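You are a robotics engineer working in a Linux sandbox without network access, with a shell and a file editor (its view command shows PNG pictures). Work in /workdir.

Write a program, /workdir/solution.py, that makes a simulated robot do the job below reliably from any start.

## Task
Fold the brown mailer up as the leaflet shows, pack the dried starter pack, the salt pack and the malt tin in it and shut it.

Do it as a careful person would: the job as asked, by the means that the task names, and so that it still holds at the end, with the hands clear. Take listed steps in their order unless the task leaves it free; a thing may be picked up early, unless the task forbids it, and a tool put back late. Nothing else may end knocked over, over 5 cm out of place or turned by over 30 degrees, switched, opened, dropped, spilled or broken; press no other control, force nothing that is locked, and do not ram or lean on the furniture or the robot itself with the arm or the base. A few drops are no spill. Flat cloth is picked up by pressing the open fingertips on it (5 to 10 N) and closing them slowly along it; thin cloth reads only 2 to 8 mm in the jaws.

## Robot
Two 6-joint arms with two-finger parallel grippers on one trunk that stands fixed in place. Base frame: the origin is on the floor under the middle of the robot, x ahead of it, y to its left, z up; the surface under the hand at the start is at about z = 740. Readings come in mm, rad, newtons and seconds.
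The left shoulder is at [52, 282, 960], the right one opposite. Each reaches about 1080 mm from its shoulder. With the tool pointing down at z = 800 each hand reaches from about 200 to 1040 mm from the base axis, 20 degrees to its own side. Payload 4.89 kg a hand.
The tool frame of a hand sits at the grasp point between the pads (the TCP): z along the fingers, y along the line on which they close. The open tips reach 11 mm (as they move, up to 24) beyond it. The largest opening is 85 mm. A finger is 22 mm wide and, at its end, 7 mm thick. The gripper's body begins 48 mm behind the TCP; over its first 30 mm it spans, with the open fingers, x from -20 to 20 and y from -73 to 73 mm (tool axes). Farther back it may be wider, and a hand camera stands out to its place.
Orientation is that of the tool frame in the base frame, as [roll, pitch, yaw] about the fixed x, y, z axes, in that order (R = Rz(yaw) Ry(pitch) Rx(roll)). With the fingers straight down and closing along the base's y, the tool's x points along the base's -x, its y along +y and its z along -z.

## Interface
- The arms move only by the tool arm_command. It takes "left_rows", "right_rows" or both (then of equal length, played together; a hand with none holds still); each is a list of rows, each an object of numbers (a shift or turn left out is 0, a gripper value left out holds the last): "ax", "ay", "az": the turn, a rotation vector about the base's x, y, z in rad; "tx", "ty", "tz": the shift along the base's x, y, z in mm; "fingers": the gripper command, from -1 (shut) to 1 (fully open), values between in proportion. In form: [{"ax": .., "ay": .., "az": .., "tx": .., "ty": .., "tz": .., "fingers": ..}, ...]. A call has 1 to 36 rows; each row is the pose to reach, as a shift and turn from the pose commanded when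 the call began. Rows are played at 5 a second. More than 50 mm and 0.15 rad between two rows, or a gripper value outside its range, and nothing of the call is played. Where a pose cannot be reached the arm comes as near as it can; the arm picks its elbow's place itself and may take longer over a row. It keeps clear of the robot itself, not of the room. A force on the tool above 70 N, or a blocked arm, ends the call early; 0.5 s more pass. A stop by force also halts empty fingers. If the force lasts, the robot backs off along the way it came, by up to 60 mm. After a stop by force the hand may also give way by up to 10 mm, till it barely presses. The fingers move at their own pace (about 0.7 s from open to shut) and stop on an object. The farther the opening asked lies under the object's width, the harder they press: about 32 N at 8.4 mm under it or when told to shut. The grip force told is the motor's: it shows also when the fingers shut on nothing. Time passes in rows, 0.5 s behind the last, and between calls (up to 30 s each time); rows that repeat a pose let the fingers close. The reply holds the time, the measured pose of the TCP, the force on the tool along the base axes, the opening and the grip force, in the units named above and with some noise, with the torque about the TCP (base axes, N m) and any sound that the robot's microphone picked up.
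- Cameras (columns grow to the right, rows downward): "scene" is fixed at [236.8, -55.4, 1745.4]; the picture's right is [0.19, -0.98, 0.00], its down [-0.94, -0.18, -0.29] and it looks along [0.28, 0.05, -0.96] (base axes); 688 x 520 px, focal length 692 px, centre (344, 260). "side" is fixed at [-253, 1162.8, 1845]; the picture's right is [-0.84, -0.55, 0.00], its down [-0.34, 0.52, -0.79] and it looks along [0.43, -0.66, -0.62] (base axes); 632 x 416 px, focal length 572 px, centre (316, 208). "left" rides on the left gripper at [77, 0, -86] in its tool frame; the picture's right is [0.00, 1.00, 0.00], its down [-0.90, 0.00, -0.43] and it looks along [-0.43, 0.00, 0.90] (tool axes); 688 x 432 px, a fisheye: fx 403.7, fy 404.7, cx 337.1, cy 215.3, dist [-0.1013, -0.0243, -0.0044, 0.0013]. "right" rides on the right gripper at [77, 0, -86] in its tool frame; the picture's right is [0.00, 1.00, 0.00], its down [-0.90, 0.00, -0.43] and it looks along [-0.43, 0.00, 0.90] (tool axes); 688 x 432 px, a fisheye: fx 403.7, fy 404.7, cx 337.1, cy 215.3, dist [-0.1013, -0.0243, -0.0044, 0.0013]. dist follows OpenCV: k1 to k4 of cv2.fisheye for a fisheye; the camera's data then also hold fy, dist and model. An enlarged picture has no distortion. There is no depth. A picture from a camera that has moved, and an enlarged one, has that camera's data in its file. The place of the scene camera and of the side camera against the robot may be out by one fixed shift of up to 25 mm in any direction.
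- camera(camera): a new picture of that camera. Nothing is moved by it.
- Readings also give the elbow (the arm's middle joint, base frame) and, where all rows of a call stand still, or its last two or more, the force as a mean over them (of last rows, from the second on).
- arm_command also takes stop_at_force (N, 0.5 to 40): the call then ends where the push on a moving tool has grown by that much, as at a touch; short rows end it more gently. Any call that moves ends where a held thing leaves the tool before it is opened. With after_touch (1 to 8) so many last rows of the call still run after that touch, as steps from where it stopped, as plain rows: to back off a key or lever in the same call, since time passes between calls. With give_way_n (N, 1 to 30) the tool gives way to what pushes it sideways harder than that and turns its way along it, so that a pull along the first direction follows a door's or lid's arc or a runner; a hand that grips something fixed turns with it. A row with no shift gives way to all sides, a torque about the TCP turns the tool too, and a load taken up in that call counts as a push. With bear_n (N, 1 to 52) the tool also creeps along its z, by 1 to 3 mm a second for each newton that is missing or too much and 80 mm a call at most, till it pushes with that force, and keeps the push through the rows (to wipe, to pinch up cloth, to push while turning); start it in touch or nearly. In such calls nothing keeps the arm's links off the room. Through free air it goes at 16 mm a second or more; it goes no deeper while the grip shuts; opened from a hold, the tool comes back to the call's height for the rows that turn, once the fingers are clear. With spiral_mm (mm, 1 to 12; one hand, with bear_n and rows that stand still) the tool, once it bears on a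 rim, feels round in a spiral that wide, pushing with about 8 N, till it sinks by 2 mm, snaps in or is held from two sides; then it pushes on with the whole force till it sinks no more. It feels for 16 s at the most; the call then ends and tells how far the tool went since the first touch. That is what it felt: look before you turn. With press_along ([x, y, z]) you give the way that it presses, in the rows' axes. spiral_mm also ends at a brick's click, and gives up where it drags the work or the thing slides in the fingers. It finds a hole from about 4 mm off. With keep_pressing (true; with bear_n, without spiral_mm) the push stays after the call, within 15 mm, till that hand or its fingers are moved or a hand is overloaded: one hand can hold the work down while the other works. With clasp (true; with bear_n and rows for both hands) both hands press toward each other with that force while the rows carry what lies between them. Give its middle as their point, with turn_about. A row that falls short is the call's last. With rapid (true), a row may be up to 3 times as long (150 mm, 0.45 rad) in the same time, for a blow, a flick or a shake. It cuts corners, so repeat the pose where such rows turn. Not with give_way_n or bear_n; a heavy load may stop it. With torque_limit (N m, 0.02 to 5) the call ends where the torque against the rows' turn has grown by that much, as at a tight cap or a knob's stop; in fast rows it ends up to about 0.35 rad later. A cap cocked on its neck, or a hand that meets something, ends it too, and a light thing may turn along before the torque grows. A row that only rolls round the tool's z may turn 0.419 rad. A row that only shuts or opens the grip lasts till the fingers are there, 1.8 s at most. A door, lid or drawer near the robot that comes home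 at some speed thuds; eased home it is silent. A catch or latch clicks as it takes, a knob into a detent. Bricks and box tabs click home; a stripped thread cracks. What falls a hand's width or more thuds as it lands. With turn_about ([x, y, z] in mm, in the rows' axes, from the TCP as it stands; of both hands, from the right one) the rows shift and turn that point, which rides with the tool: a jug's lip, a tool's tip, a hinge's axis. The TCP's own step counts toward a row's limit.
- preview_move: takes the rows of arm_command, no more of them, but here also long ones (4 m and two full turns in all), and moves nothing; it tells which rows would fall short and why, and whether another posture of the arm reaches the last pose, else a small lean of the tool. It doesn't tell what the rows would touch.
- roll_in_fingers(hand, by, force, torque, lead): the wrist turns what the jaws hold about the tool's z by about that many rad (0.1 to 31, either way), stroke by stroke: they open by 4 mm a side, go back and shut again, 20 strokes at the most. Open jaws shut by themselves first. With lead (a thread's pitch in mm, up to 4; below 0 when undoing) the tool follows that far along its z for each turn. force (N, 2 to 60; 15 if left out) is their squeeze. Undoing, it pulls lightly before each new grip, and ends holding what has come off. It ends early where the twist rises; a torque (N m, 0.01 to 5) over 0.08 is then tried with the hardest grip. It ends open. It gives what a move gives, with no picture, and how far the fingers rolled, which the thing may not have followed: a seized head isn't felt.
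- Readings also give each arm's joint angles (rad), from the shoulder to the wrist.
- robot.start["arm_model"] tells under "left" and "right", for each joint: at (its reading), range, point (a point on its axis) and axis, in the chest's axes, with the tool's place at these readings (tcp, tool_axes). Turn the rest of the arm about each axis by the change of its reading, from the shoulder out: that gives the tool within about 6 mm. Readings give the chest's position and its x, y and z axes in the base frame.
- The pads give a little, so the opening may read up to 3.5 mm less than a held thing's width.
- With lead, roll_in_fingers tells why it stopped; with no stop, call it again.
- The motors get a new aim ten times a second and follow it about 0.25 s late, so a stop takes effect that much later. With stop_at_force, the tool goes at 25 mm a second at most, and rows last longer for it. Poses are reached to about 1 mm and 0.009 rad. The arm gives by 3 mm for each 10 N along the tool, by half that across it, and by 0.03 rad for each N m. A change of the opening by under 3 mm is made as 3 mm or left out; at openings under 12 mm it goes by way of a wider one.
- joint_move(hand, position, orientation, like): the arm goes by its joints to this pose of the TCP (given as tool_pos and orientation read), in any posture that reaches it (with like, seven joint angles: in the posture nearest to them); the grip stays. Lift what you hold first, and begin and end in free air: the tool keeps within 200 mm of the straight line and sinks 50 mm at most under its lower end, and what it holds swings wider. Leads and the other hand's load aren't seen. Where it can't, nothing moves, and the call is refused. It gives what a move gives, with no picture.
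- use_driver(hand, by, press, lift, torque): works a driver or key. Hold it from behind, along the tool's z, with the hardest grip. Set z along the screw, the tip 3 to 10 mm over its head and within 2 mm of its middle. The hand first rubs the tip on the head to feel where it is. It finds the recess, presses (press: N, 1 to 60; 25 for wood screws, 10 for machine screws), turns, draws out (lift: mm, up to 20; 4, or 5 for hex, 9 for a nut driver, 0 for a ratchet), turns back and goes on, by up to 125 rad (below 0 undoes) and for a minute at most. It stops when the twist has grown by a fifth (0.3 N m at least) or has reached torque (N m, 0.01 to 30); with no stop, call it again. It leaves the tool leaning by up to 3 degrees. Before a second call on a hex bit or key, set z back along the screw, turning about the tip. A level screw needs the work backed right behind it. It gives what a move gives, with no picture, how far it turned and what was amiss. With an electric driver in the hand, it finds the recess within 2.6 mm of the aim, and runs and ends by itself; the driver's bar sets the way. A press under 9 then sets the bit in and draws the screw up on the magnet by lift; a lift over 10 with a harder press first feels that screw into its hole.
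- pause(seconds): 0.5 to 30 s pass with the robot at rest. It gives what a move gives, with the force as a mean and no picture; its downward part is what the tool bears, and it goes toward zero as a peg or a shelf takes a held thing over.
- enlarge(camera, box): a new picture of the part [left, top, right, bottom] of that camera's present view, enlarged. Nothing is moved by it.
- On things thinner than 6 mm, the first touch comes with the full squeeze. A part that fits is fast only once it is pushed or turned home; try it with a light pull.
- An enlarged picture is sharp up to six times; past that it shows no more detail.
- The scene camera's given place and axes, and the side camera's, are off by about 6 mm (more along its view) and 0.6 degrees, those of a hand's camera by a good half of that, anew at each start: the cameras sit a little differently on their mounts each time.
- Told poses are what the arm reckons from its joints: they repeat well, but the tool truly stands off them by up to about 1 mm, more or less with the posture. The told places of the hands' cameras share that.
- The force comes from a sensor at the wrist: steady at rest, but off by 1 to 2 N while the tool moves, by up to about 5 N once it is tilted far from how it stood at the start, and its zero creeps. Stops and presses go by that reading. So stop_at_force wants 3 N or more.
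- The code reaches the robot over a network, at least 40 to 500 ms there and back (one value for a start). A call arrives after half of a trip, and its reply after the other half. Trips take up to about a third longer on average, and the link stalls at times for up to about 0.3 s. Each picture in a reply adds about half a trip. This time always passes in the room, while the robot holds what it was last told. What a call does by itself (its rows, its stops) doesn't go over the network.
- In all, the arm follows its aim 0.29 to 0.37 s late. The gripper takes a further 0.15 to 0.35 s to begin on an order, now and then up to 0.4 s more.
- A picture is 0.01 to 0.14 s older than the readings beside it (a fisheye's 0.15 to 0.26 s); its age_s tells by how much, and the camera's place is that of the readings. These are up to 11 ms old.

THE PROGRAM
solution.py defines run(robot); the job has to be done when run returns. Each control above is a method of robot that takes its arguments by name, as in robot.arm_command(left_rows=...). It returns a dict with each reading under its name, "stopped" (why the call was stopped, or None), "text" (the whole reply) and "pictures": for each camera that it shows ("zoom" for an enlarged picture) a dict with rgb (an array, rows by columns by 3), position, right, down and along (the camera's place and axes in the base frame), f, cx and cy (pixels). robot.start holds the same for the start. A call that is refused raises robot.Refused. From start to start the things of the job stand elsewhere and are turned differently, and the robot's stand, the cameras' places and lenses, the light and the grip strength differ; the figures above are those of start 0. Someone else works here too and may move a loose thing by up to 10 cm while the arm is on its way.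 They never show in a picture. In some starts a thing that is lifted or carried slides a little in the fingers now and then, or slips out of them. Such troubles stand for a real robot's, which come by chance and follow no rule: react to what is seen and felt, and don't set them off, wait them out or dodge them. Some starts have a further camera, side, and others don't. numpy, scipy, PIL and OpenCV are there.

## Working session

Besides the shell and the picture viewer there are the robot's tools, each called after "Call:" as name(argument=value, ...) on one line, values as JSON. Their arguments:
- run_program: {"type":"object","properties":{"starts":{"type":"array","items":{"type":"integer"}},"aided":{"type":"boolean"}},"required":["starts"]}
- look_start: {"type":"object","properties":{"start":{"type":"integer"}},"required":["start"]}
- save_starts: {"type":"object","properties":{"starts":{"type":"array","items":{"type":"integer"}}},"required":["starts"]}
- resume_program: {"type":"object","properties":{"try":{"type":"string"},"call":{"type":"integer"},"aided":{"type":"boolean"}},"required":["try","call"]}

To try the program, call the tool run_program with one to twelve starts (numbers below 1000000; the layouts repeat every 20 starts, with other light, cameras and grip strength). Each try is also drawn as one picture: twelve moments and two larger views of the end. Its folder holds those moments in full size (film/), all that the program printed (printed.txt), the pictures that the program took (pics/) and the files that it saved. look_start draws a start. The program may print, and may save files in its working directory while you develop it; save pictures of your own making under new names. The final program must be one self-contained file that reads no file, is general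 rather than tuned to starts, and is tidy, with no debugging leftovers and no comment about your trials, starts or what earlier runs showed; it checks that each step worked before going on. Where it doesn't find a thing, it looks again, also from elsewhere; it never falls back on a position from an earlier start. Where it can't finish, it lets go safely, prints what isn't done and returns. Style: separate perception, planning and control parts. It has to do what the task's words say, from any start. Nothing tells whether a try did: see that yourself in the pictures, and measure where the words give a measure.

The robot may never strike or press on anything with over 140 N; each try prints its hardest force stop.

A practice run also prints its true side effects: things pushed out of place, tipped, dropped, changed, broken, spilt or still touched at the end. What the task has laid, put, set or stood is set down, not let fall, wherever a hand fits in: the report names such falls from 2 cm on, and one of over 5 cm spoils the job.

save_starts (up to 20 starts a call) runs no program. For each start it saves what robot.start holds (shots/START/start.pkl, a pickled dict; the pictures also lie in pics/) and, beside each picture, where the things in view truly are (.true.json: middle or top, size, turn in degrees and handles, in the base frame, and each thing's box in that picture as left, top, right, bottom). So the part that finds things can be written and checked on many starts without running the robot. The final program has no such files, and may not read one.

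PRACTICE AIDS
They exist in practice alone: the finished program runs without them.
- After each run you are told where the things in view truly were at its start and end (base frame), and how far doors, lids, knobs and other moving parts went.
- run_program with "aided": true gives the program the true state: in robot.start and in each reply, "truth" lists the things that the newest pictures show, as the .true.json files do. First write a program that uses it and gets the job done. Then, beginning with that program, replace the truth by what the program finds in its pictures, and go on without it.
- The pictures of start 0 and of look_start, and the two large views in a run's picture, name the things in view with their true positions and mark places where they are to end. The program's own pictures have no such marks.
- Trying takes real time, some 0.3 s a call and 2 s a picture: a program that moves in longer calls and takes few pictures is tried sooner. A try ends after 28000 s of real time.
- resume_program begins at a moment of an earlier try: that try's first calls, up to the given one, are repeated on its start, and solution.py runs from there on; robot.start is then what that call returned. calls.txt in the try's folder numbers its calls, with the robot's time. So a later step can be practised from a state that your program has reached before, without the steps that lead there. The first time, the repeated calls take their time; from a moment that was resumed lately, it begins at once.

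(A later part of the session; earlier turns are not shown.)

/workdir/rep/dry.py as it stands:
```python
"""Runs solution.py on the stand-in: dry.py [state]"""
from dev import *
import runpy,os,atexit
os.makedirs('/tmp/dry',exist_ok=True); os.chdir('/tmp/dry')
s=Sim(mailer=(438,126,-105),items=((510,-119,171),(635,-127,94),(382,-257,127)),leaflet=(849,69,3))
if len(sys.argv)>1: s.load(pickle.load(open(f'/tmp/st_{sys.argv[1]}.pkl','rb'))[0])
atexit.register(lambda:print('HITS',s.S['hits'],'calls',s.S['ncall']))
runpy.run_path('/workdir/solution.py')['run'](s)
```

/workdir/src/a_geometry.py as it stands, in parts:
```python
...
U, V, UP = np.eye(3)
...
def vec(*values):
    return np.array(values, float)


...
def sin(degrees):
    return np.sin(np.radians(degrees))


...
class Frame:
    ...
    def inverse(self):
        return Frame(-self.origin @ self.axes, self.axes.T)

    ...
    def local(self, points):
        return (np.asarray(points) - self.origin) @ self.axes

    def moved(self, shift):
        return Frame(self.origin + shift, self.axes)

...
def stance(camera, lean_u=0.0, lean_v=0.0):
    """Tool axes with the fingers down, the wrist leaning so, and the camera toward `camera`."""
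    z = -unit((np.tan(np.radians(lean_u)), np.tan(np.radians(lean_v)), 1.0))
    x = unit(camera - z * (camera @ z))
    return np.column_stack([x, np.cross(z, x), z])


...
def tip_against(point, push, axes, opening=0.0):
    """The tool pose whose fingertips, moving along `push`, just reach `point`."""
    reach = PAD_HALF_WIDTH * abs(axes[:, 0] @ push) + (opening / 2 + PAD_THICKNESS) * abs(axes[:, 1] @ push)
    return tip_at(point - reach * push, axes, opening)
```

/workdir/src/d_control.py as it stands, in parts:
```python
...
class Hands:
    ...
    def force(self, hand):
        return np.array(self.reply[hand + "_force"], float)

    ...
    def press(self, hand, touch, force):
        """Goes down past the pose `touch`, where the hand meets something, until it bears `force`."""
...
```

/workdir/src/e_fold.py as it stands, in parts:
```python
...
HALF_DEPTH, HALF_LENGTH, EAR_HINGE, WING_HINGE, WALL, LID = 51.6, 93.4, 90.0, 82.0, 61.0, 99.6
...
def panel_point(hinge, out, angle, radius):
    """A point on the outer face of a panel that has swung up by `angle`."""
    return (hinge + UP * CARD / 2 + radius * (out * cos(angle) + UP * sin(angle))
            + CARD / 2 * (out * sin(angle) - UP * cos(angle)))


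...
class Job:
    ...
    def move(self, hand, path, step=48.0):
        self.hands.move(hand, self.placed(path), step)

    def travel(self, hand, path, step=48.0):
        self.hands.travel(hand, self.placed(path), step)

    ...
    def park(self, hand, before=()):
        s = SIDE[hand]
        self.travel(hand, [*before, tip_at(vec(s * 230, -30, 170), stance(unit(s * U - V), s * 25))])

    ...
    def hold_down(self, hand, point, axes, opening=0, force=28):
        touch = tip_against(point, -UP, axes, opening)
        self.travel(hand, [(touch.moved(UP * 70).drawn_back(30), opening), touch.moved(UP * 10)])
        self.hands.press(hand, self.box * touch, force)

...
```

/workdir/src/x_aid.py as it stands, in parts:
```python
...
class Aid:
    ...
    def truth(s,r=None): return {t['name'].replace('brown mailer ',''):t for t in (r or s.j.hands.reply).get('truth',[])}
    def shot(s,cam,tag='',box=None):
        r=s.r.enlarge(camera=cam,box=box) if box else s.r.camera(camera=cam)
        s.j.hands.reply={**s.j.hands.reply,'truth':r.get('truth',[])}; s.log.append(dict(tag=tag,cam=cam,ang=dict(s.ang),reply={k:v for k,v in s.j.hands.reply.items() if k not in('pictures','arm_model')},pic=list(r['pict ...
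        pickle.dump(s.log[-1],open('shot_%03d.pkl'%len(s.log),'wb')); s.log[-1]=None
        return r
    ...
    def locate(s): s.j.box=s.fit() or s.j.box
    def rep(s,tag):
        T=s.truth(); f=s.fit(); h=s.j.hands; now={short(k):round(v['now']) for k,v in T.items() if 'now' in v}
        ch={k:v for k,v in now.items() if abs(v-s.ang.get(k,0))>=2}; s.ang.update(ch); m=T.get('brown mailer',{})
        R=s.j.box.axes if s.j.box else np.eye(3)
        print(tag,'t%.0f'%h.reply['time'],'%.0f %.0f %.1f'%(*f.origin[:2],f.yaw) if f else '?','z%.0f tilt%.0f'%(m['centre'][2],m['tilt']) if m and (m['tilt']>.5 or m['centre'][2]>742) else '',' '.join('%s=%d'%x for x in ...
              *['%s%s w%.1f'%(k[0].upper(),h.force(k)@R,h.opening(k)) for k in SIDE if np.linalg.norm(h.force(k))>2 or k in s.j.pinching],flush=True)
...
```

Call:
run_program(starts=[15,35], aided=true)

```text
start 15: the program crashed; ended at 29 s after 14 calls; force stops 0; side effects: parcel is still touched; picture: runs/014_start15/film.png
truly, at the start (base frame, mm): brown mailer middle [438.0, 126.0, 741.0], turned -105.0 degrees; dried starter pack middle [510.0, -119.0, 748.0], turned 171.0 degrees; brown mailer inside top [442.0, 125.0, 743.0], turned -105.0 degrees; salt pack middle [635.0, -127.0, 748.0], turned 94.0 degrees; malt tin middle [382.0, -257.0, 748.0], turned 127.0 degrees; lid disc middle [590.0, -360.0, 750.0], turned -90.0 degrees; raisin jar middle [525.0, -490.0, 799.0], turned -90.0 degrees; jar seal middle [495.0, -350.0, 745.0], turned -90.0 degrees; stoneware weight middle [405.0, -360.0, 752.0], turned -90.0 degrees; leaflet middle [804.0, -490.0, 873.0], turned -90.0 degrees; brown mailer left lid wing middle [622.0, 183.0, 741.0], turned to 0.0 degrees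 (shut 90.0, open 0.0); bored bung middle [405.0, -445.0, 749.0], turned -90.0 degrees; brown mailer lid middle [595.0, 83.0, 741.0], turned to -0.0 degrees (shut 90.0, open 0.0); brown mailer left back ear middle [546.0, 213.0, 741.0], turned to 0.0 degrees (shut 90.0, open 0.0); brown mailer back wall middle [517.0, 104.0, 741.0], turned to -0.0 degrees (shut 90.0, open 0.0); brown mailer tuck flap middle [669.0, 62.0, 741.0], turned to -0.0 degrees (shut 90.0, open 0.0)
truly, at the end (base frame, mm): brown mailer middle [439.0, 125.0, 741.0], turned -105.0 degrees; dried starter pack middle [510.0, -119.0, 748.0], turned 171.0 degrees; brown mailer inside top [443.0, 124.0, 743.0], turned -105.0 degrees; salt pack middle [635.0, -127.0, 748.0], turned 94.0 degrees; malt tin middle [382.0, -257.0, 748.0], turned 127.0 degrees; brown mailer back wall middle [518.0, 104.0, 741.0], turned to 0.0 degrees (shut 90.0, open 0.0); brown mailer front wall middle [360.0, 147.0, 741.0], turned to -0.0 degrees (shut 90.0, open 0.0); brown mailer left back ear middle [546.0, 213.0, 742.0], turned to 0.0 degrees (shut 90.0, open 0.0); brown mailer left outer wall middle [471.0, 245.0, 742.0], turned to 0.0 degrees (shut 90.0, open 0.0); brown mailer lid middle [596.0, 83.0, 742.0], turned to -0.0 degrees (shut 90.0, open 0.0); brown mailer right back ear middle [487.0, -4.0, 742.0], turned to 0.0 degrees (shut 90.0, open 0.0); brown mailer right outer wall middle [407.0, 6.0, 741.0], turned to 0.0 degrees (shut 90.0, open 0.0); brown mailer left front ear middle [391.0, 255.0, 742.0], turned to 0.0 degrees (shut 90.0, open 0.0); brown mailer left wall top middle [480.0, 278.0, 742.0], turned to -0.0 degrees (shut 90.0, open 0.0); brown mailer right front ear middle [332.0, 38.0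, 742.0], turned to 0.0 degrees (shut 90.0, open 0.0); brown mailer left lid wing middle [623.0, 184.0, 742.0], turned to -0.0 degrees (shut 90.0, open 0.0)
truly, parts that move: brown mailer left lid wing turns from 90 (shut) to 0 (open) degrees: 0 at the start, 0 to 0 on the way, -0 at the end; brown mailer lid turns from 90 (shut) to 0 (open) degrees: -0 at the start, -0 to -0 on the way, -0 at the end; brown mailer left back ear turns from 90 (shut) to 0 (open) degrees: 0 at the start, 0 to 0 on the way, 0 at the end; brown mailer back wall turns from 90 (shut) to 0 (open) degrees: -0 at the start, -0 to -0 on the way, 0 at the end; brown mailer tuck flap turns from 90 (shut) to 0 (open) degrees: -0 at the start, -0 to -0 on the way, -0 at the end; brown mailer right inner wall turns from 90 (shut) to 0 (open) degrees: -0 at the start, -0 to -0 on the way, -0 at the end; brown mailer right wall top turns from 90 (shut) to 0 (open) degrees: -0 at the start, -0 to -0 on the way, -0 at the end; brown mailer right outer wall turns from 90 (shut) to 0 (open) degrees: -0 at the start, -0 to -0 on the way, 0 at the end
start t0 438 126 -105.1  
    adv 6.0 missing 8.7
    adv 8.5 missing 5.8
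    adv 10.2 missing 2.9
    adv 11.0 missing 0.5
prised t28 439 125 -105.0   L[-4.9 -0.9 26.6] w0.0
Traceback (most recent call last):
  File "solution.py", line 517, in run
    try: trial(robot,j,a,variant(robot) if 'scene' in robot.start['pictures'] else 0)
         ~~~~~^^^^^^^^^^^^^^^^^^^^^^^^^^^^^^^^^^^^^^^^^^^^^^^^^^^^^^^^^^^^^^^^^^^^^^^
  File "solution.py", line 524, in trial
    j.prise_front_wall('right',35,stance(-V,0,3)); a.step('prised'); assert a.ang['fw']>30; j.let_go('left')
                                                                            ~~~~~^^^^^^
KeyError: 'fw'

start 35: the program crashed; ended at 26 s after 17 calls; force stops 0; side effects: parcel is still touched; picture: runs/014_start35/film.png
truly, at the start (base frame, mm): brown mailer middle [438.0, 126.0, 741.0], turned -105.0 degrees; dried starter pack middle [510.0, -119.0, 748.0], turned 171.0 degrees; brown mailer inside top [442.0, 125.0, 743.0], turned -105.0 degrees; salt pack middle [635.0, -127.0, 748.0], turned 94.0 degrees; malt tin middle [382.0, -257.0, 748.0], turned 127.0 degrees; lid disc middle [590.0, -360.0, 750.0], turned -90.0 degrees; brown mailer left back ear middle [546.0, 213.0, 741.0], turned to 0.0 degrees (shut 90.0, open 0.0); brown mailer back wall middle [517.0, 104.0, 741.0], turned to -0.0 degrees (shut 90.0, open 0.0); brown mailer left lid wing middle [622.0, 183.0, 741.0], turned to 0.0 degrees (shut 90.0, open 0.0); brown mailer lid middle [595.0, 83.0, 741.0], turned to -0.0 degrees (shut 90.0, open 0.0); brown mailer left outer wall middle [471.0, 245.0, 741.0], turned to -0.0 degrees (shut 90.0, open 0.0); raisin jar middle [525.0, -490.0, 799.0], turned -90.0 degrees; jar seal middle [495.0, -350.0, 745.0], turned -90.0 degrees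; brown mailer left wall top middle [480.0, 278.0, 741.0], turned to -0.0 degrees (shut 90.0, open 0.0); leaflet middle [804.0, -490.0, 873.0], turned -90.0 degrees; brown mailer left inner wall middle [489.0, 310.0, 741.0], turned to -0.0 degrees (shut 90.0, open 0.0)
truly, at the end (base frame, mm): brown mailer middle [439.0, 125.0, 741.0], turned -105.0 degrees; dried starter pack middle [510.0, -119.0, 748.0], turned 171.0 degrees; brown mailer inside top [443.0, 124.0, 743.0], turned -105.0 degrees; salt pack middle [635.0, -127.0, 748.0], turned 94.0 degrees; malt tin middle [382.0, -257.0, 748.0], turned 127.0 degrees; brown mailer back wall middle [519.0, 104.0, 741.0], turned to 0.0 degrees (shut 90.0, open 0.0); brown mailer front wall middle [360.0, 146.0, 741.0], turned to -0.0 degrees (shut 90.0, open 0.0); brown mailer left back ear middle [546.0, 213.0, 742.0], turned to 0.0 degrees (shut 90.0, open 0.0); brown mailer left outer wall middle [471.0, 245.0, 742.0], turned to 0.0 degrees (shut 90.0, open 0.0); brown mailer lid middle [596.0, 83.0, 742.0], turned to -0.0 degrees (shut 90.0, open 0.0); brown mailer right back ear middle [488.0, -4.0, 742.0], turned to 0.0 degrees (shut 90.0, open 0.0); brown mailer right outer wall middle [407.0, 5.0, 741.0], turned to 0.0 degrees (shut 90.0, open 0.0); brown mailer left front ear middle [391.0, 255.0, 742.0], turned to 0.0 degrees (shut 90.0, open 0.0); brown mailer left wall top middle [480.0, 278.0, 742.0], turned to -0.0 degrees (shut 90.0, open 0.0); brown mailer right front ear middle [333.0, 37.0, 742.0], turned to 0.0 degrees (shut 90.0, open 0.0); brown mailer left lid wing middle [623.0, 184.0, 742.0], turned to -0.0 degrees (shut 90.0, open 0.0)
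truly, parts that move: brown mailer left back ear turns from 90 (shut) to 0 (open) degrees: 0 at the start, 0 to 0 on the way, 0 at the end; brown mailer back wall turns from 90 (shut) to 0 (open) degrees: -0 at the start, -0 to -0 on the way, 0 at the end; brown mailer left lid wing turns from 90 (shut) to 0 (open) degrees: 0 at the start, 0 to 0 on the way, -0 at the end; brown mailer lid turns from 90 (shut) to 0 (open) degrees: -0 at the start, -0 to -0 on the way, -0 at the end; brown mailer left outer wall turns from 90 (shut) to 0 (open) degrees: -0 at the start, -0 to -0 on the way, 0 at the end; brown mailer left wall top turns from 90 (shut) to 0 (open) degrees: -0 at the start, -0 to -0 on the way, -0 at the end; brown mailer left inner wall turns from 90 (shut) to 0 (open) degrees: -0 at the start, -0 to -0 on the way, -0 at the end; brown mailer right inner wall turns from 90 (shut) to 0 (open) degrees: -0 at the start, -0 to -0 on the way, -0 at the end
start t0 438 126 -105.3  
    adv 6.0 missing 8.8
    adv 8.5 missing 7.1
    adv 10.5 missing 2.5
    adv 11.2 missing 2.3
    adv 11.9 missing 0.6
prised t26 439 125 -104.9   L[-3.7 -2.3 26.1] w0.0
Traceback (most recent call last):
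  File "solution.py", line 517, in run
    try: trial(robot,j,a,variant(robot) if 'scene' in robot.start['pictures'] else 0)
         ~~~~~^^^^^^^^^^^^^^^^^^^^^^^^^^^^^^^^^^^^^^^^^^^^^^^^^^^^^^^^^^^^^^^^^^^^^^^
  File "solution.py", line 524, in trial
    j.prise_front_wall('right',35,stance(-V,0,3)); a.step('prised'); assert a.ang['fw']>30; j.let_go('left')
                                                                            ~~~~~^^^^^^
KeyError: 'fw'
```

```bash
cd /workdir; cat exp/lib.py; echo ------; cat exp/e2.py; for d in runs/007_* runs/008_* runs/009_* ; do echo == $d; cut -c1-200 $d/printed.txt | head -14; done
```

```text
import numpy as np, json, time, pickle
from scipy.spatial.transform import Rotation as Rot, Slerp
np.set_printoptions(precision=2, suppress=True, linewidth=200)
def unit(v):
    v=np.asarray(v,float); return v/np.linalg.norm(v)
def frame(z,y):
    z=unit(z); y=np.asarray(y,float); y=unit(y-z*(y@z)); return np.c_[np.cross(y,z),y,z]
def frame_x(z,x):
    z=unit(z); x=np.asarray(x,float); x=unit(x-z*(x@z)); return np.c_[x,np.cross(z,x),z]
def rot(axis,deg): return Rot.from_rotvec(unit(axis)*np.radians(deg)).as_matrix()
class Bot:
    def __init__(s,robot):
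        s.r=robot; s.last=robot.start; s.cmd={}; s.grip={}
        for h in ('left','right'):
            s.sync(h); s.grip[h]=s.last[h+'_gripper_width']
    def meas(s,h):
        return np.array(s.last[h+'_tool_pos'],float),Rot.from_euler('xyz',s.last[h+'_orientation']).as_matrix()
    def sync(s,h): s.cmd[h]=s.meas(h)
    def force(s,h): return np.array(s.last[h+'_force'])
    def interp(s,h,wps,step,astep):
        p,R=s.cmd[h]; g=None; out=[]
        for w in wps:
            q=p if w[0] is None else np.asarray(w[0],float); Q=R if w[1] is None else w[1]
            if len(w)>2 and w[2] is not None: g=w[2]
            rv=Rot.from_matrix(Q@R.T).as_rotvec()
            n=max(1,int(np.ceil(max(np.linalg.norm(q-p)/step,np.linalg.norm(rv)/astep)-1e-6)))
            for i in range(1,n+1):
                out.append((p+(q-p)*i/n,Rot.from_rotvec(rv*i/n).as_matrix()@R,g))
            p,R=q,Q
        return out
    def rows(s,h,seq):
        p0,R0=s.cmd[h]; rows=[]
        for p,R,g in seq:
            a=Rot.from_matrix(R@R0.T).as_rotvec(); d=p-p0
            r=dict(tx=float(d[0]),ty=float(d[1]),tz=float(d[2]),ax=float(a[0]),ay=float(a[1]),az=float(a[2]))
            if g is not None: r['fingers']=float(np.clip(g/42.5-1,-1,1))
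            rows.append(r)
        return rows
    def move(s,left=None,right=None,step=40,astep=0.13,**kw):
        seq={h:s.interp(h,w,step,astep) for h,w in (('left',left),('right',right)) if w}
        n=max(len(q) for q in seq.values())
        for h in seq: seq[h]+= [seq[h][-1]]*(n-len(seq[h]))
        for i in range(0,n,36):
            s.last=s.r.arm_command(**{h+'_rows':s.rows(h,q[i:i+36]) for h,q in seq.items()},**kw)
            if s.last['stopped'] or any(k in kw for k in('bear_n','give_way_n')):
                pass
                for h in seq: s.sync(h)
                if s.last['stopped']: break
            else:
                for h,q in seq.items():
                    s.cmd[h]=q[i:i+36][-1][:2]
                    e=np.linalg.norm(s.meas(h)[0]-s.cmd[h][0])
                    if e>12: print('  off by',h,round(e,1),s.extra())
        x=s.extra()
        if x: print('   >',x.replace('the force on the tool changed by as much as was asked; the commanded pose now lies on the row\'s line, as far along as the tool got','touch'))
        return s.last
    def extra(s):
        return ' | '.join(l for l in s.last['text'].split('\n') if not l.startswith(('time','left_','right_','chest','left joints allow','right joints allow')))
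    def show(s,tag,hs=('left','right')):
        print(tag,'t=%.1f'%s.last['time'],*[f"{h[0].upper()} p={s.meas(h)[0]} f={s.force(h)} w={s.last[h+'_gripper_width']}" for h in hs])
    def truth(s,r=None):
        return {t['name'].replace('brown mailer ',''):t for t in (r or s.last).get('truth',[])}
PIV={'back wall':(0,51.6),'front wall':(0,-51.6),'left outer wall':(-93.4,0),'right outer wall':(93.4,0)}
class MF:
    def __init__(s,c,yaw):
        s.c=np.array([c[0],c[1],740.]); s.R=rot([0,0,1],yaw)
    def p(s,*v): return s.c+s.R@np.array(v,float).ravel()
    def d(s,*v): return s.R@np.array(v,float).ravel()
def tip(P,R,off=(0,0,24)): return (np.asarray(P)-R@np.array(off,float),R)
def project(c,P):
    d=np.asarray(P)-c['position']; return np.array([c['f']*(d@c['right'])/(d@c['along'])+c['cx'],c['f']*(d@c['down'])/(d@c['along'])+c['cy']])
CAMS={}
def snap(b,cam,P,size=260,tag=''):
    c=CAMS.get(cam) or b.r.camera(camera=cam)['pictures'][cam]; CAMS[cam]=c
    q=project(c,P); w=0.5*c['f']*size/np.linalg.norm(P-c['position']); H,W=c['rgb'].shape[:2]
    r=b.r.enlarge(camera=cam,box=[max(0,int(q[0]-w)),max(0,int(q[1]-w*H/W)),min(W,int(q[0]+w)),min(H,int(q[1]+w*H/W))])
    angles(b,r,tag); return r
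def angles(b,r=None,tag=''):
    t=b.truth(r); m=t.get('brown mailer',{})
    print('   ',tag,m.get('centre'),m.get('yaw'),m.get('tilt'),{''.join(w[0] for w in k.split()) if k!='lid' else k:v['now'] for k,v in t.items() if 'now' in v})

SIG=[[200.8, -23.0, 1722.5], [250.2, -35.0, 1740.8], [257.0, -59.6, 1753.7], [321.4, 8.9, 1766.3], [184.8, -73.1, 1723.4], [258.1, 132.9, 1752.9], [110.0, -84.0, 2073.3], [320.3, -72.7, 1764.0], [304.6, -65.2, 1762.5], [293.5, -227.6, 1725.4], [331.0, 107.1, 1768.6], [418.1, -55.3, 1774.5]]
def variant(robot): return int(np.argmin(np.linalg.norm(np.array(SIG)-robot.start['pictures']['scene']['position'],axis=1)))
------
def run(robot):
    V=variant(robot)
    b=Bot(robot); t=b.truth()['brown mailer']; M=MF(t['centre'],t['yaw'])
    print('variant',V)
    out=np.array([0,-1.,0]); hinge=np.array([-25,-51.6,0]); L=61; hold=(-15,38); lean=(-.4,-.4,-1); th=-3
    up=np.array([0,0,1.])
    RR=frame_x(M.d(*lean),M.d(1,1,0))
    RL=frame_x(M.d(-out*np.tan(np.radians(th))-up),M.d(out))
    off=(-11,0,24); h=-0.7
    def arc(x,r,dz=0): return tip(M.p(hinge+out*r*np.cos(x)+up*(h+dz+r*np.sin(x))),RL,off)
    b.move(left=[([420,300,1000],None,0),arc(0,L+5,100),arc(0,L+5,12)],right=[([520,-200,1000],None,0),tip(M.p(*hold,120),RR),tip(M.p(*hold,18),RR)])
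    b.move(left=[arc(0,L+5)]*3,right=[(b.cmd['right'][0]-[0,0,24],None)]*3,step=6); b.show('hold')
    b.last=robot.camera(camera='left')
    def rep(a):
        t=b.truth(); print(a,'F',b.force('left')@M.R,(b.meas('left')[0]-M.c)@M.R,t['brown mailer']['centre'],{''.join(w[0] for w in k.split()):v['now'] for k,v in t.items() if abs(v.get('now',0))>0.1})
    if V==0:
        r=L-6
        b.move(left=[arc(0,r)]*3,step=1.5); rep(0)
        a0=0
        for a in (4,10,20,30,45,60):
            aa=np.radians(np.linspace(a0,a,4)[1:]); a0=a
            b.move(left=[arc(x,r) for x in list(aa)+[aa[-1]]*3]); rep(a)
    else:
        b.move(left=[arc(0,L-2)]*3,step=1.5); rep(0)
        for dz in (0,4,6,8,8,8):
            p=b.cmd['left'][0]
            b.move(left=[(p+up*dz*i/4,None) for i in (1,2,3,4,4,4)],bear_n=11,press_along=[float(x) for x in M.d(-out)]); rep(dz)
    b.move(left=[(b.cmd['left'][0]+M.d(out*50),None)]); rep('rel')
    b.last=robot.pause(seconds=3); rep('rel')
    a=b.truth()['front wall']['now']
    if a<12: return
    for A in (70,90,110,130,150):
        a=b.truth()['front wall']['now']
        x=np.radians(a)
        b.move(left=[tip(M.p(hinge+out*(61*np.cos(x)+15)+up*max(1,61*np.sin(x)-15)),RL,off)])
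        w=[]
        for x in np.radians(np.linspace(a,A,8)):
            if x<np.pi/2: w.append(tip(M.p(hinge+out*(61*np.cos(x)+1.5)+up*max(1,61*np.sin(x)-12)),RL,off))
            else: w.append(tip(M.p(hinge+out*(49*np.cos(x)+1.5)+up*(49*np.sin(x)+2.5)),RL,off))
        b.move(left=w+w[-1:]*3); rep(A)
        b.move(left=w[::-1]+[(w[0][0]+M.d(out*15),None)]); rep('rel')
    b.last=robot.pause(seconds=10); rep('rel')
== runs/007_start115
variant 5 15 3 0
  off by right 9.3 
hold t=7.7 L p=[315.2 183.8 766.7] f=[ 0.2 -1.4  1.2] w=0.0 R p=[476.7 107.9 768.8] f=[-5.7 -2.3 21.9] w=0.0
     [438.0, 126.0, 741.0] -105.0 0 {'bw': 0.0, 'fw': -0.0, 'lfe': -0.0, 'rbe': 0.0, 'lid': -0.0, 'row': 0.0, 'lbe': 0.0, 'low': 0.0, 'rfe': 0.0, 'rlw': 0.0, 'rwt': -0.0}
   F [0.97 0.26 0.9 ]
4 F [0.91 0.45 0.8 ] R [ 3.28 -4.92 21.8 ] -0.0 [438.0, 126.0, 741.0]
10 F [0.96 0.67 0.2 ] R [ 3.28 -4.51 21.9 ] -0.0 [438.0, 126.0, 741.0]
20 F [1.   0.89 0.2 ] R [ 3.23 -4.72 21.6 ] -0.0 [438.0, 126.0, 741.0]
30 F [0.94 0.36 0.3 ] R [ 2.99 -4.58 21.3 ] -0.0 [438.0, 126.0, 741.0]
45 F [0.87 0.23 0.4 ] R [ 2.81 -4.32 21.6 ] -0.0 [438.0, 126.0, 741.0]
60 F [1.21 0.12 0.7 ] R [ 2.69 -4.25 21.6 ] -0.0 [438.0, 126.0, 741.0]
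-0.0
-0.0
== runs/007_start15
variant 0 1 1.5 0
  off by right 8.7 
hold t=7.7 L p=[320.3 183.2 764.4] f=[ 0.4  0.3 -0.1] w=0.0 R p=[476.9 107.4 768.2] f=[-6.6 -2.3 21.7] w=0.0
     [438.0, 126.0, 741.0] -105.0 0 {'bw': 0.0, 'fw': -0.0, 'lfe': -0.0, 'rbe': 0.0, 'lid': -0.0, 'row': 0.0, 'lbe': 0.0, 'low': 0.0, 'rfe': 0.0, 'rlw': 0.0, 'rwt': -0.0}
   F [-1.05 -2.66  1.3 ]
4 F [-1.21 -1.67 -0.4 ] R [ 3.43 -5.08 21.7 ] 2.9 [438.0, 126.0, 741.0]
10 F [-0.44  0.09 -0.4 ] R [ 3.26 -4.82 21.6 ] 0.7 [439.0, 126.0, 741.0]
20 F [-0.58 -0.16  0.1 ] R [ 3.06 -4.46 21.2 ] 0.7 [439.0, 126.0, 741.0]
30 F [-0.29 -0.08 -0.8 ] R [ 2.87 -4.51 21.1 ] 0.7 [439.0, 126.0, 741.0]
45 F [-0.95  0.06 -0.3 ] R [ 2.55 -4.49 21.5 ] 0.7 [439.0, 126.0, 741.0]
60 F [-0.15  0.17 -0.7 ] R [ 2.5  -4.71 20.9 ] 0.7 [439.0, 126.0, 741.0]
0.7
0.7
== runs/007_start35
variant 1 1 3.5 0
  off by right 9.6 
hold t=7.2 L p=[319.9 183.  765. ] f=[ 0.1 -0.6  0.5] w=0.0 R p=[476.8 107.8 769.1] f=[-3.7 -3.1 22.8] w=0.0
     [438.0, 126.0, 741.0] -105.0 0 {'bw': 0.0, 'fw': -0.0, 'lfe': -0.0, 'rbe': 0.0, 'lid': -0.0, 'row': 0.0, 'lbe': 0.0, 'low': 0.0, 'rfe': 0.0, 'rlw': 0.0, 'rwt': -0.0}
   F [-0.79 -6.32  1.1 ]
4 F [-1.38 -4.51 -1.7 ] R [ 2.57 -1.07 22.1 ] 2.7 [439.0, 126.0, 741.0]
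10 F [ 0.27 -0.24 -0.7 ] R [ 2.16 -0.35 22.2 ] 0.4 [439.0, 126.0, 741.0]
20 F [ 0.13 -0.48 -0.5 ] R [ 2.12 -0.57 22.1 ] 0.4 [439.0, 126.0, 741.0]
30 F [ 0.35 -0.53 -0.3 ] R [ 2.33 -0.2  22.3 ] 0.4 [439.0, 126.0, 741.0]
45 F [-0.29 -0.08 -1.  ] R [ 2.19 -0.45 22.1 ] 0.4 [439.0, 126.0, 741.0]
60 F [ 0.47 -0.6  -0.2 ] R [ 2.18 -0.04 22.1 ] 0.4 [439.0, 126.0, 741.0]
0.4
0.4
== runs/007_start55
variant 2 8 2.5 0
  off by right 8.9 
hold t=6.8 L p=[317.4 184.  765.6] f=[-0.4  0.3  0. ] w=0.0 R p=[477.2 107.4 768.4] f=[-5.5 -3.1 19.7] w=0.0
     [438.0, 126.0, 741.0] -105.0 0 {'bw': 0.0, 'fw': -0.0, 'lfe': -0.0, 'rbe': 0.0, 'lid': -0.0, 'row': 0.0, 'lbe': 0.0, 'low': 0.0, 'rfe': 0.0, 'rlw': 0.0, 'rwt': -0.0}
   F [-0.01 -0.73  0.  ]
4 F [ 0.16 -0.58 -0.5 ] R [ 3.98 -4.42 19.7 ] -0.0 [438.0, 126.0, 741.0]
10 F [ 0.23 -0.87 -0.4 ] R [ 4.02 -4.2  20.  ] -0.0 [438.0, 126.0, 741.0]
20 F [ 0.01 -0.82 -0.4 ] R [ 3.66 -3.99 19.7 ] -0.0 [438.0, 126.0, 741.0]
30 F [-0.11 -0.75 -0.3 ] R [ 3.63 -3.89 19.6 ] -0.0 [438.0, 126.0, 741.0]
45 F [ 0.28 -0.65 -0.7 ] R [ 3.51 -3.82 19.5 ] -0.0 [439.0, 126.0, 741.0]
60 F [-0.06 -0.53 -0.1 ] R [ 3.48 -3.73 19.4 ] -0.0 [439.0, 126.0, 741.0]
-0.0
-0.0
== runs/007_start75
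variant 3 1 2.5 1
  off by right 8.9 
hold t=7.5 L p=[323.7 182.7 764.9] f=[ 0.   0.  -0.2] w=0.0 R p=[476.8 107.8 768.4] f=[-5.1 -1.8 22.1] w=0.0
     [438.0, 126.0, 741.0] -105.0 0 {'bw': 0.0, 'fw': -0.0, 'lfe': -0.0, 'rbe': 0.0, 'lid': -0.0, 'row': 0.0, 'lbe': 0.0, 'low': 0.0, 'rfe': 0.0, 'rlw': 0.0, 'rwt': -0.0}
   F [ 0.1  -0.39 -0.1 ]
4 F [-0.55 -0.25 -0.3 ] R [ 2.31 -4.76 22.3 ] -0.0 [438.0, 126.0, 741.0]
10 F [-0.12 -0.34 -0.6 ] R [ 2.67 -4.15 22.  ] -0.0 [438.0, 126.0, 741.0]
20 F [-0.77 -0.21 -0.3 ] R [ 2.48 -4.62 21.8 ] -0.0 [438.0, 126.0, 741.0]
30 F [-0.33 -0.3  -1.  ] R [ 2.02 -4.43 22.2 ] -0.0 [438.0, 126.0, 741.0]
45 F [-0.84 -0.74  0.  ] R [ 2.64 -4.06 22.2 ] -0.0 [438.0, 126.0, 741.0]
60 F [-0.57 -0.57 -1.2 ] R [ 2.16 -4.18 22.1 ] -0.0 [439.0, 126.0, 741.0]
-0.0
-0.0
== runs/007_start95
variant 4 -6 2.5 0
  off by right 9.1 
hold t=7.3 L p=[322.9 182.1 765.3] f=[ 0.3 -0.2  0.3] w=0.0 R p=[476.6 107.8 768.6] f=[-3.7 -3.7 21.8] w=0.0
     [438.0, 126.0, 741.0] -105.0 0 {'bw': 0.0, 'fw': -0.0, 'lfe': -0.0, 'rbe': 0.0, 'lid': -0.0, 'row': 0.0, 'lbe': 0.0, 'low': 0.0, 'rfe': 0.0, 'rlw': 0.0, 'rwt': -0.0}
   F [-1.21 -4.77  0.3 ]
4 F [-0.88 -4.07 -0.9 ] R [ 4.32 -1.84 21.8 ] 2.9 [438.0, 126.0, 741.0]
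10 F [ 0.03 -0.1  -0.2 ] R [ 3.98 -1.73 21.6 ] 0.4 [439.0, 126.0, 741.0]
20 F [-0.03  0.1   0.1 ] R [ 3.96 -1.63 21.8 ] 0.4 [439.0, 126.0, 741.0]
30 F [ 0.   0.  -0.5] R [ 4.08 -1.7  21.6 ] 0.4 [439.0, 126.0, 741.0]
45 F [-0.03  0.1   0.  ] R [ 3.91 -1.44 21.4 ] 0.4 [439.0, 126.0, 741.0]
60 F [ 0.32 -0.43 -0.5 ] R [ 3.42 -1.57 21.5 ] 0.4 [439.0, 126.0, 741.0]
0.4
0.4
== runs/008_start15
variant 0 -3 1.5 s
hold t=7.7 L p=[522.7 346.3 764.3] f=[0.8 0.6 0. ] w=0.0 R p=[472.4 159.2 768.4] f=[-4.4 -1.9 17.7] w=0.0
0 F [-6.67  0.18  2.  ] [438.0, 126.0, 741.0] {}
2 F [-8.21 -0.65  0.  ] [438.0, 126.0, 741.0] {'liw': 1.8, 'lwt': 1.8, 'low': 0.2}
5 F [-7.38  2.06 -0.1 ] [438.0, 126.0, 741.0] {'liw': 4.0, 'lwt': 4.2, 'low': 0.9}
10 F [-5.75  1.77  0.4 ] [438.0, 126.0, 741.0] {'liw': 7.0, 'lwt': 7.4, 'low': 3.0}
20 F [-3.52  0.4   0.  ] [438.0, 126.0, 741.0] {'liw': 9.4, 'lwt': 10.1, 'low': 10.1}
30 F [-0.06  0.61 -0.6 ] [438.0, 126.0, 741.0] {'liw': 0.5, 'low': 0.7, 'lwt': 0.3}
45 F [-0.43  0.82 -0.4 ] [438.0, 126.0, 741.0] {'low': 0.7, 'liw': 0.5, 'lwt': 0.3}
rel F [0.51 1.17 0.1 ] [438.0, 126.0, 741.0] {'low': 0.7, 'lwt': 0.3, 'liw': 0.5}
rel F [0.19 1.6  0.  ] [439.0, 126.0, 741.0] {'low': 0.7, 'lwt': 0.3, 'liw': 0.5}
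== runs/008_start35
variant 1 -3 3 s
hold t=6.9 L p=[522.9 346.5 764.4] f=[1.3 0.8 2.5] w=0.0 R p=[472.6 159.4 769.2] f=[-2.8 -2.5 19.6] w=0.0
0 F [-11.68   0.7    1.5 ] [438.0, 126.0, 741.0] {}
2 F [-11.17   0.73  -0.3 ] [438.0, 126.0, 741.0] {'liw': 2.0, 'lwt': 2.0}
5 F [-8.6  -0.75  0.8 ] [438.0, 126.0, 741.0] {'liw': 4.9, 'lwt': 4.6}
10 F [-6.65 -1.47 -0.1 ] [438.0, 126.0, 741.0] {'liw': 9.1, 'lwt': 9.4, 'low': 0.8}
20 F [-3.83 -0.4  -0.1 ] [438.0, 126.0, 741.0] {'liw': 11.7, 'lwt': 12.3, 'low': 7.9}
30 F [-0.17 -0.15 -0.9 ] [438.0, 126.0, 741.0] {'liw': -1.2, 'low': 1.2, 'lwt': -1.1}
45 F [ 0.26  0.17 -0.5 ] [438.0, 126.0, 741.0] {'low': 1.2, 'liw': -1.2, 'lwt': -1.1}
rel F [ 0.53 -0.06 -0.5 ] [438.0, 126.0, 741.0] {'low': 1.2, 'lwt': -1.1, 'liw': -1.2}
rel F [ 0.36  0.2  -0.3 ] [438.0, 126.0, 741.0] {'low': 1.2, 'lwt': -1.1, 'liw': -1.2}
== runs/008_start55
variant 2 -3 2 l
hold t=6.0 L p=[710.   53.5 764.7] f=[0.  0.1 1.5] w=0.0 R p=[451.6 115.3 768. ] f=[-4.4 -2.9 17.5] w=0.0
0 F [0.66 8.36 0.8 ] [438.0, 126.0, 741.0] {}
2 F [-0.31  6.96 -0.2 ] [438.0, 126.0, 741.0] {'bw': 0.9, 'l': 1.4}
5 F [-0.19  6.89 -0.1 ] [438.0, 126.0, 741.0] {'tf': 0.3, 'bw': 2.6, 'l': 3.1}
10 F [-0.17  7.2   0.4 ] [438.0, 126.0, 741.0] {'tf': 1.8, 'bw': 4.8, 'l': 6.4}
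20 F [-0.13  6.28  0.9 ] [438.0, 126.0, 741.0] {'tf': 5.1, 'bw': 9.6, 'l': 12.5}
30 F [-0.71  3.43  0.2 ] [438.0, 126.0, 741.0] {'tf': 6.3, 'bw': 14.4, 'l': 18.3}
45 F [ 0.08 -0.29 -0.6 ] [438.0, 126.0, 741.0] {'l': 2.8}
rel F [ 0.1  -0.39 -0.5 ] [438.0, 126.0, 741.0] {'l': 2.8}
rel F [ 0.42 -0.41 -0.3 ] [438.0, 126.0, 741.0] {'l': 2.8}
== runs/009_start15
variant 0
  off by right 13.2 
hold t=8.0 L p=[321.1 182.8 764.3] f=[0.6 0.6 1.6] w=0.0 R p=[484.6 120.4 768.1] f=[-9.5 -4.1 32.2] w=0.0
0 F [ -0.8  -12.85   6.8 ] [ -24.73 -120.2    24.4 ] [440.0, 126.0, 741.0] {}
4 F [-1.56 -8.49  0.3 ] [ -24.86 -119.71   26.3 ] [440.0, 126.0, 741.0] {'fw': 1.9}
10 F [-2.54 -9.07 -1.3 ] [ -24.87 -119.3    32.4 ] [440.0, 126.0, 742.0] {'bw': 0.4, 'fw': 6.7}
20 F [-1.88 -9.61 -1.  ] [ -25.17 -117.41   41.7 ] [441.0, 126.0, 744.0] {'bw': 2.5, 'fw': 10.0, 'low': 0.5, 'row': 0.4}
30 F [ -2.63 -13.75   0.4 ] [ -24.8  -114.52   49.9 ] [442.0, 126.0, 744.0] {'bw': 3.4, 'fw': 15.5, 'low': 0.6, 'row': 0.6}
45 F [ -1.64 -12.03   5.6 ] [ -24.93 -104.41   63.2 ] [442.0, 126.0, 741.0] {'bw': 0.4, 'fw': 39.2, 'low': 0.6, 'row': 0.6}
60 F [ -3.03 -11.89  10.6 ] [-24.79 -92.16  74.7 ] [442.0, 126.0, 741.0] {'bw': 0.4, 'fw': 54.9, 'low': 0.6, 'row': 0.6}
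rel F [-0.76  0.52  0.3 ] [ -24.42 -138.75   71.7 ] [442.0, 126.0, 741.0] {'bw': 0.4, 'fw': 25.0, 'low': 0.6, 'row': 0.6}
rel F [-0.48  1.01 -0.3 ] [ -24.47 -138.56   71.7 ] [442.0, 126.0, 741.0] {'bw': 0.3, 'fw': 25.0, 'low': 0.6, 'row': 0.6}
70 F [ 0.39 -4.55  2.2 ] [-24.45 -84.92  70.7 ] [442.0, 126.0, 741.0] {'bw': 0.3, 'fw': 64.5, 'low': 0.6, 'row': 0.6}
rel F [-0.09  1.11 -0.3 ] [ -24.35 -132.83   38.1 ] [442.0, 126.0, 741.0] {'bw': 0.3, 'fw': 31.7, 'low': 0.6, 'row': 0.6}
== runs/009_start35
variant 1
  off by right 14.0 
hold t=7.5 L p=[321.1 182.6 764.4] f=[0.1 0.6 1.2] w=0.0 R p=[484.3 120.1 768.9] f=[-7.2 -4.1 34.9] w=0.0
0 F [ 0.33 -3.95  2.2 ] [ -24.71 -121.85   24.4 ] [438.0, 126.0, 741.0] {}
0 F [ -0.63 -11.56   5.1 ] [ -24.67 -120.8    24.5 ] [439.0, 126.0, 741.0] {}
4 F [-0.43 -8.81 -1.  ] [ -24.9  -120.35   26.5 ] [440.0, 126.0, 741.0] {'fw': 2.1}
6 F [-0.48 -9.03 -1.6 ] [ -24.9  -118.79   32.8 ] [441.0, 126.0, 742.0] {'bw': 0.5, 'fw': 6.8}
8 F [-0.2  -9.68 -1.1 ] [ -24.83 -117.53   40.2 ] [441.0, 126.0, 744.0] {'bw': 2.4, 'fw': 8.8, 'low': 0.5, 'row': 0.5}
8 F [ -0.63 -10.42  -1.6 ] [ -25.22 -116.08   49.  ] [441.0, 126.0, 746.0] {'bw': 4.9, 'fw': 10.5, 'low': 0.9, 'row': 0.9}
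8 F [ 0.54 -8.97 -1.  ] [ -25.15 -114.41   56.6 ] [442.0, 126.0, 748.0] {'bw': 6.9, 'fw': 11.6, 'low': 1.2, 'row': 1.2}
rel F [ 0.75  0.3  -0.4 ] [ -24.31 -161.18   57.3 ] [441.0, 126.0, 741.0] {'bw': 0.2, 'fw': 0.2, 'l': 0.3, 'low': 0.3, 'row': 0.3}
rel F [ 0.87  0.23 -0.4 ] [ -24.29 -160.87   57.4 ] [441.0, 126.0, 741.0] {'bw': 0.2, 'fw': 0.2, 'l': 0.3, 'low': 0.3, 'row': 0.3}
```

```bash
cd /workdir; cat > exp/e5.py <<'E'
def trial(robot,j,a,v):
    a.shot('scene'); a.locate(); a.rep('start')
    j.park('right'); j.hold_down('left',vec(-5,20,3),stance(V-1.3*U,-24,20),0,45)
    hand='right'; H=j.hands; first=True
    T=[[(12,3),(15,3),(18,3),(23,3),(18,0.5)],[(15,7),(18,7),(18,12),(15,0.5),(15,3)]][v%2]
    for squeeze,lean in T:
        axes=stance(-V,0,lean); hinge=vec(35,-HALF_DEPTH,0)
        pose = lambda an, r: tip_against(panel_point(hinge, -V, an, r), V, axes).moved(UP*11*sin(lean))
        beside=pose(0,WALL+5)
        j.travel(hand,[(beside.moved(UP*110),0),beside.moved(UP*8)] if first else [beside.moved(UP*8)])
        if first: a.shot('right'); first=False
        free=H.force(hand)@j.box.axes
        down=j.box.inverse()*H.press(hand,j.box*beside,2.0)
        adv=8.
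        for _ in range(5):
            j.move(hand,[down.moved(V*adv)]*2,step=4); f=H.force(hand)@j.box.axes-free
            if squeeze+f[1]<1.5: break
            adv+=min((squeeze+f[1])/3.3,4)
        r=WALL+5-adv; out='N%d lean%.1f adv%.1f F%s z%.1f'%(squeeze,lean,adv,f,j.box.local(H.pose(hand).origin)[2]-24.2)
        for an in (5,10.5):
            j.move(hand,[pose(x,r).moved(-UP*.5) for x in (an-2.5,an,an)]); t=a.truth()
            out+=' | %s fw%.1f z%.1f'%(H.force(hand)@j.box.axes-free,t['front wall']['now'],j.box.local(H.pose(hand).origin)[2]-24.2)
        j.move(hand,[pose(10,WALL+6)]*2); t=a.truth()
        print(out,'rest',t['front wall']['now'],t['brown mailer']['centre'],flush=True)
E
./mk exp/e5.py; ./r rep/dry.py 2>&1 | cut -c1-200
```

```text
start t0 438 126 -105.0  
N12 lean3.0 adv8.0 F[  0.1 -13.3   2.6] z0.7 | [  0.5 -11.4  -0.6] fw3.9 z4.9 | [  0.7 -10.7  -1.3] fw8.7 z10.2 rest 0.14813814395544972 [438.7 125.9 741.4]
N15 lean3.0 adv9.2 F[  0.2 -15.5   2.6] z0.7 | [  0.7 -13.3  -0.5] fw4.2 z4.8 | [  0.8 -12.4  -1.2] fw9.1 z10.0 rest 0.2073520463810919 [439.4 125.8 741.4]
N18 lean3.0 adv11.2 F[  0.6 -20.2   2.8] z0.7 | [  1.3 -17.2  -0.1] fw4.1 z4.7 | [  1.4 -15.7  -0.5] fw9.7 z9.8 rest 0.46527213996307193 [440.4 125.5 741.4]
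N23 lean3.0 adv13.2 F[  1.4 -21.6   2.9] z0.7 | [  1.7 -18.8   0.2] fw4.0 z4.6 | [  1.5 -17.2  -0.3] fw8.9 z9.5 rest 0.47285547460335214 [441.7 124.9 741.4]
N18 lean0.5 adv13.8 F[  0.5 -18.8   2.5] z0.3 | [  0.9 -16.4  -0.3] fw4.2 z4.1 | [  1.1 -14.9  -0.6] fw10.0 z9.0 rest 0.6183408818045927 [442.5 124.8 741.4]
HITS {} calls 39
```

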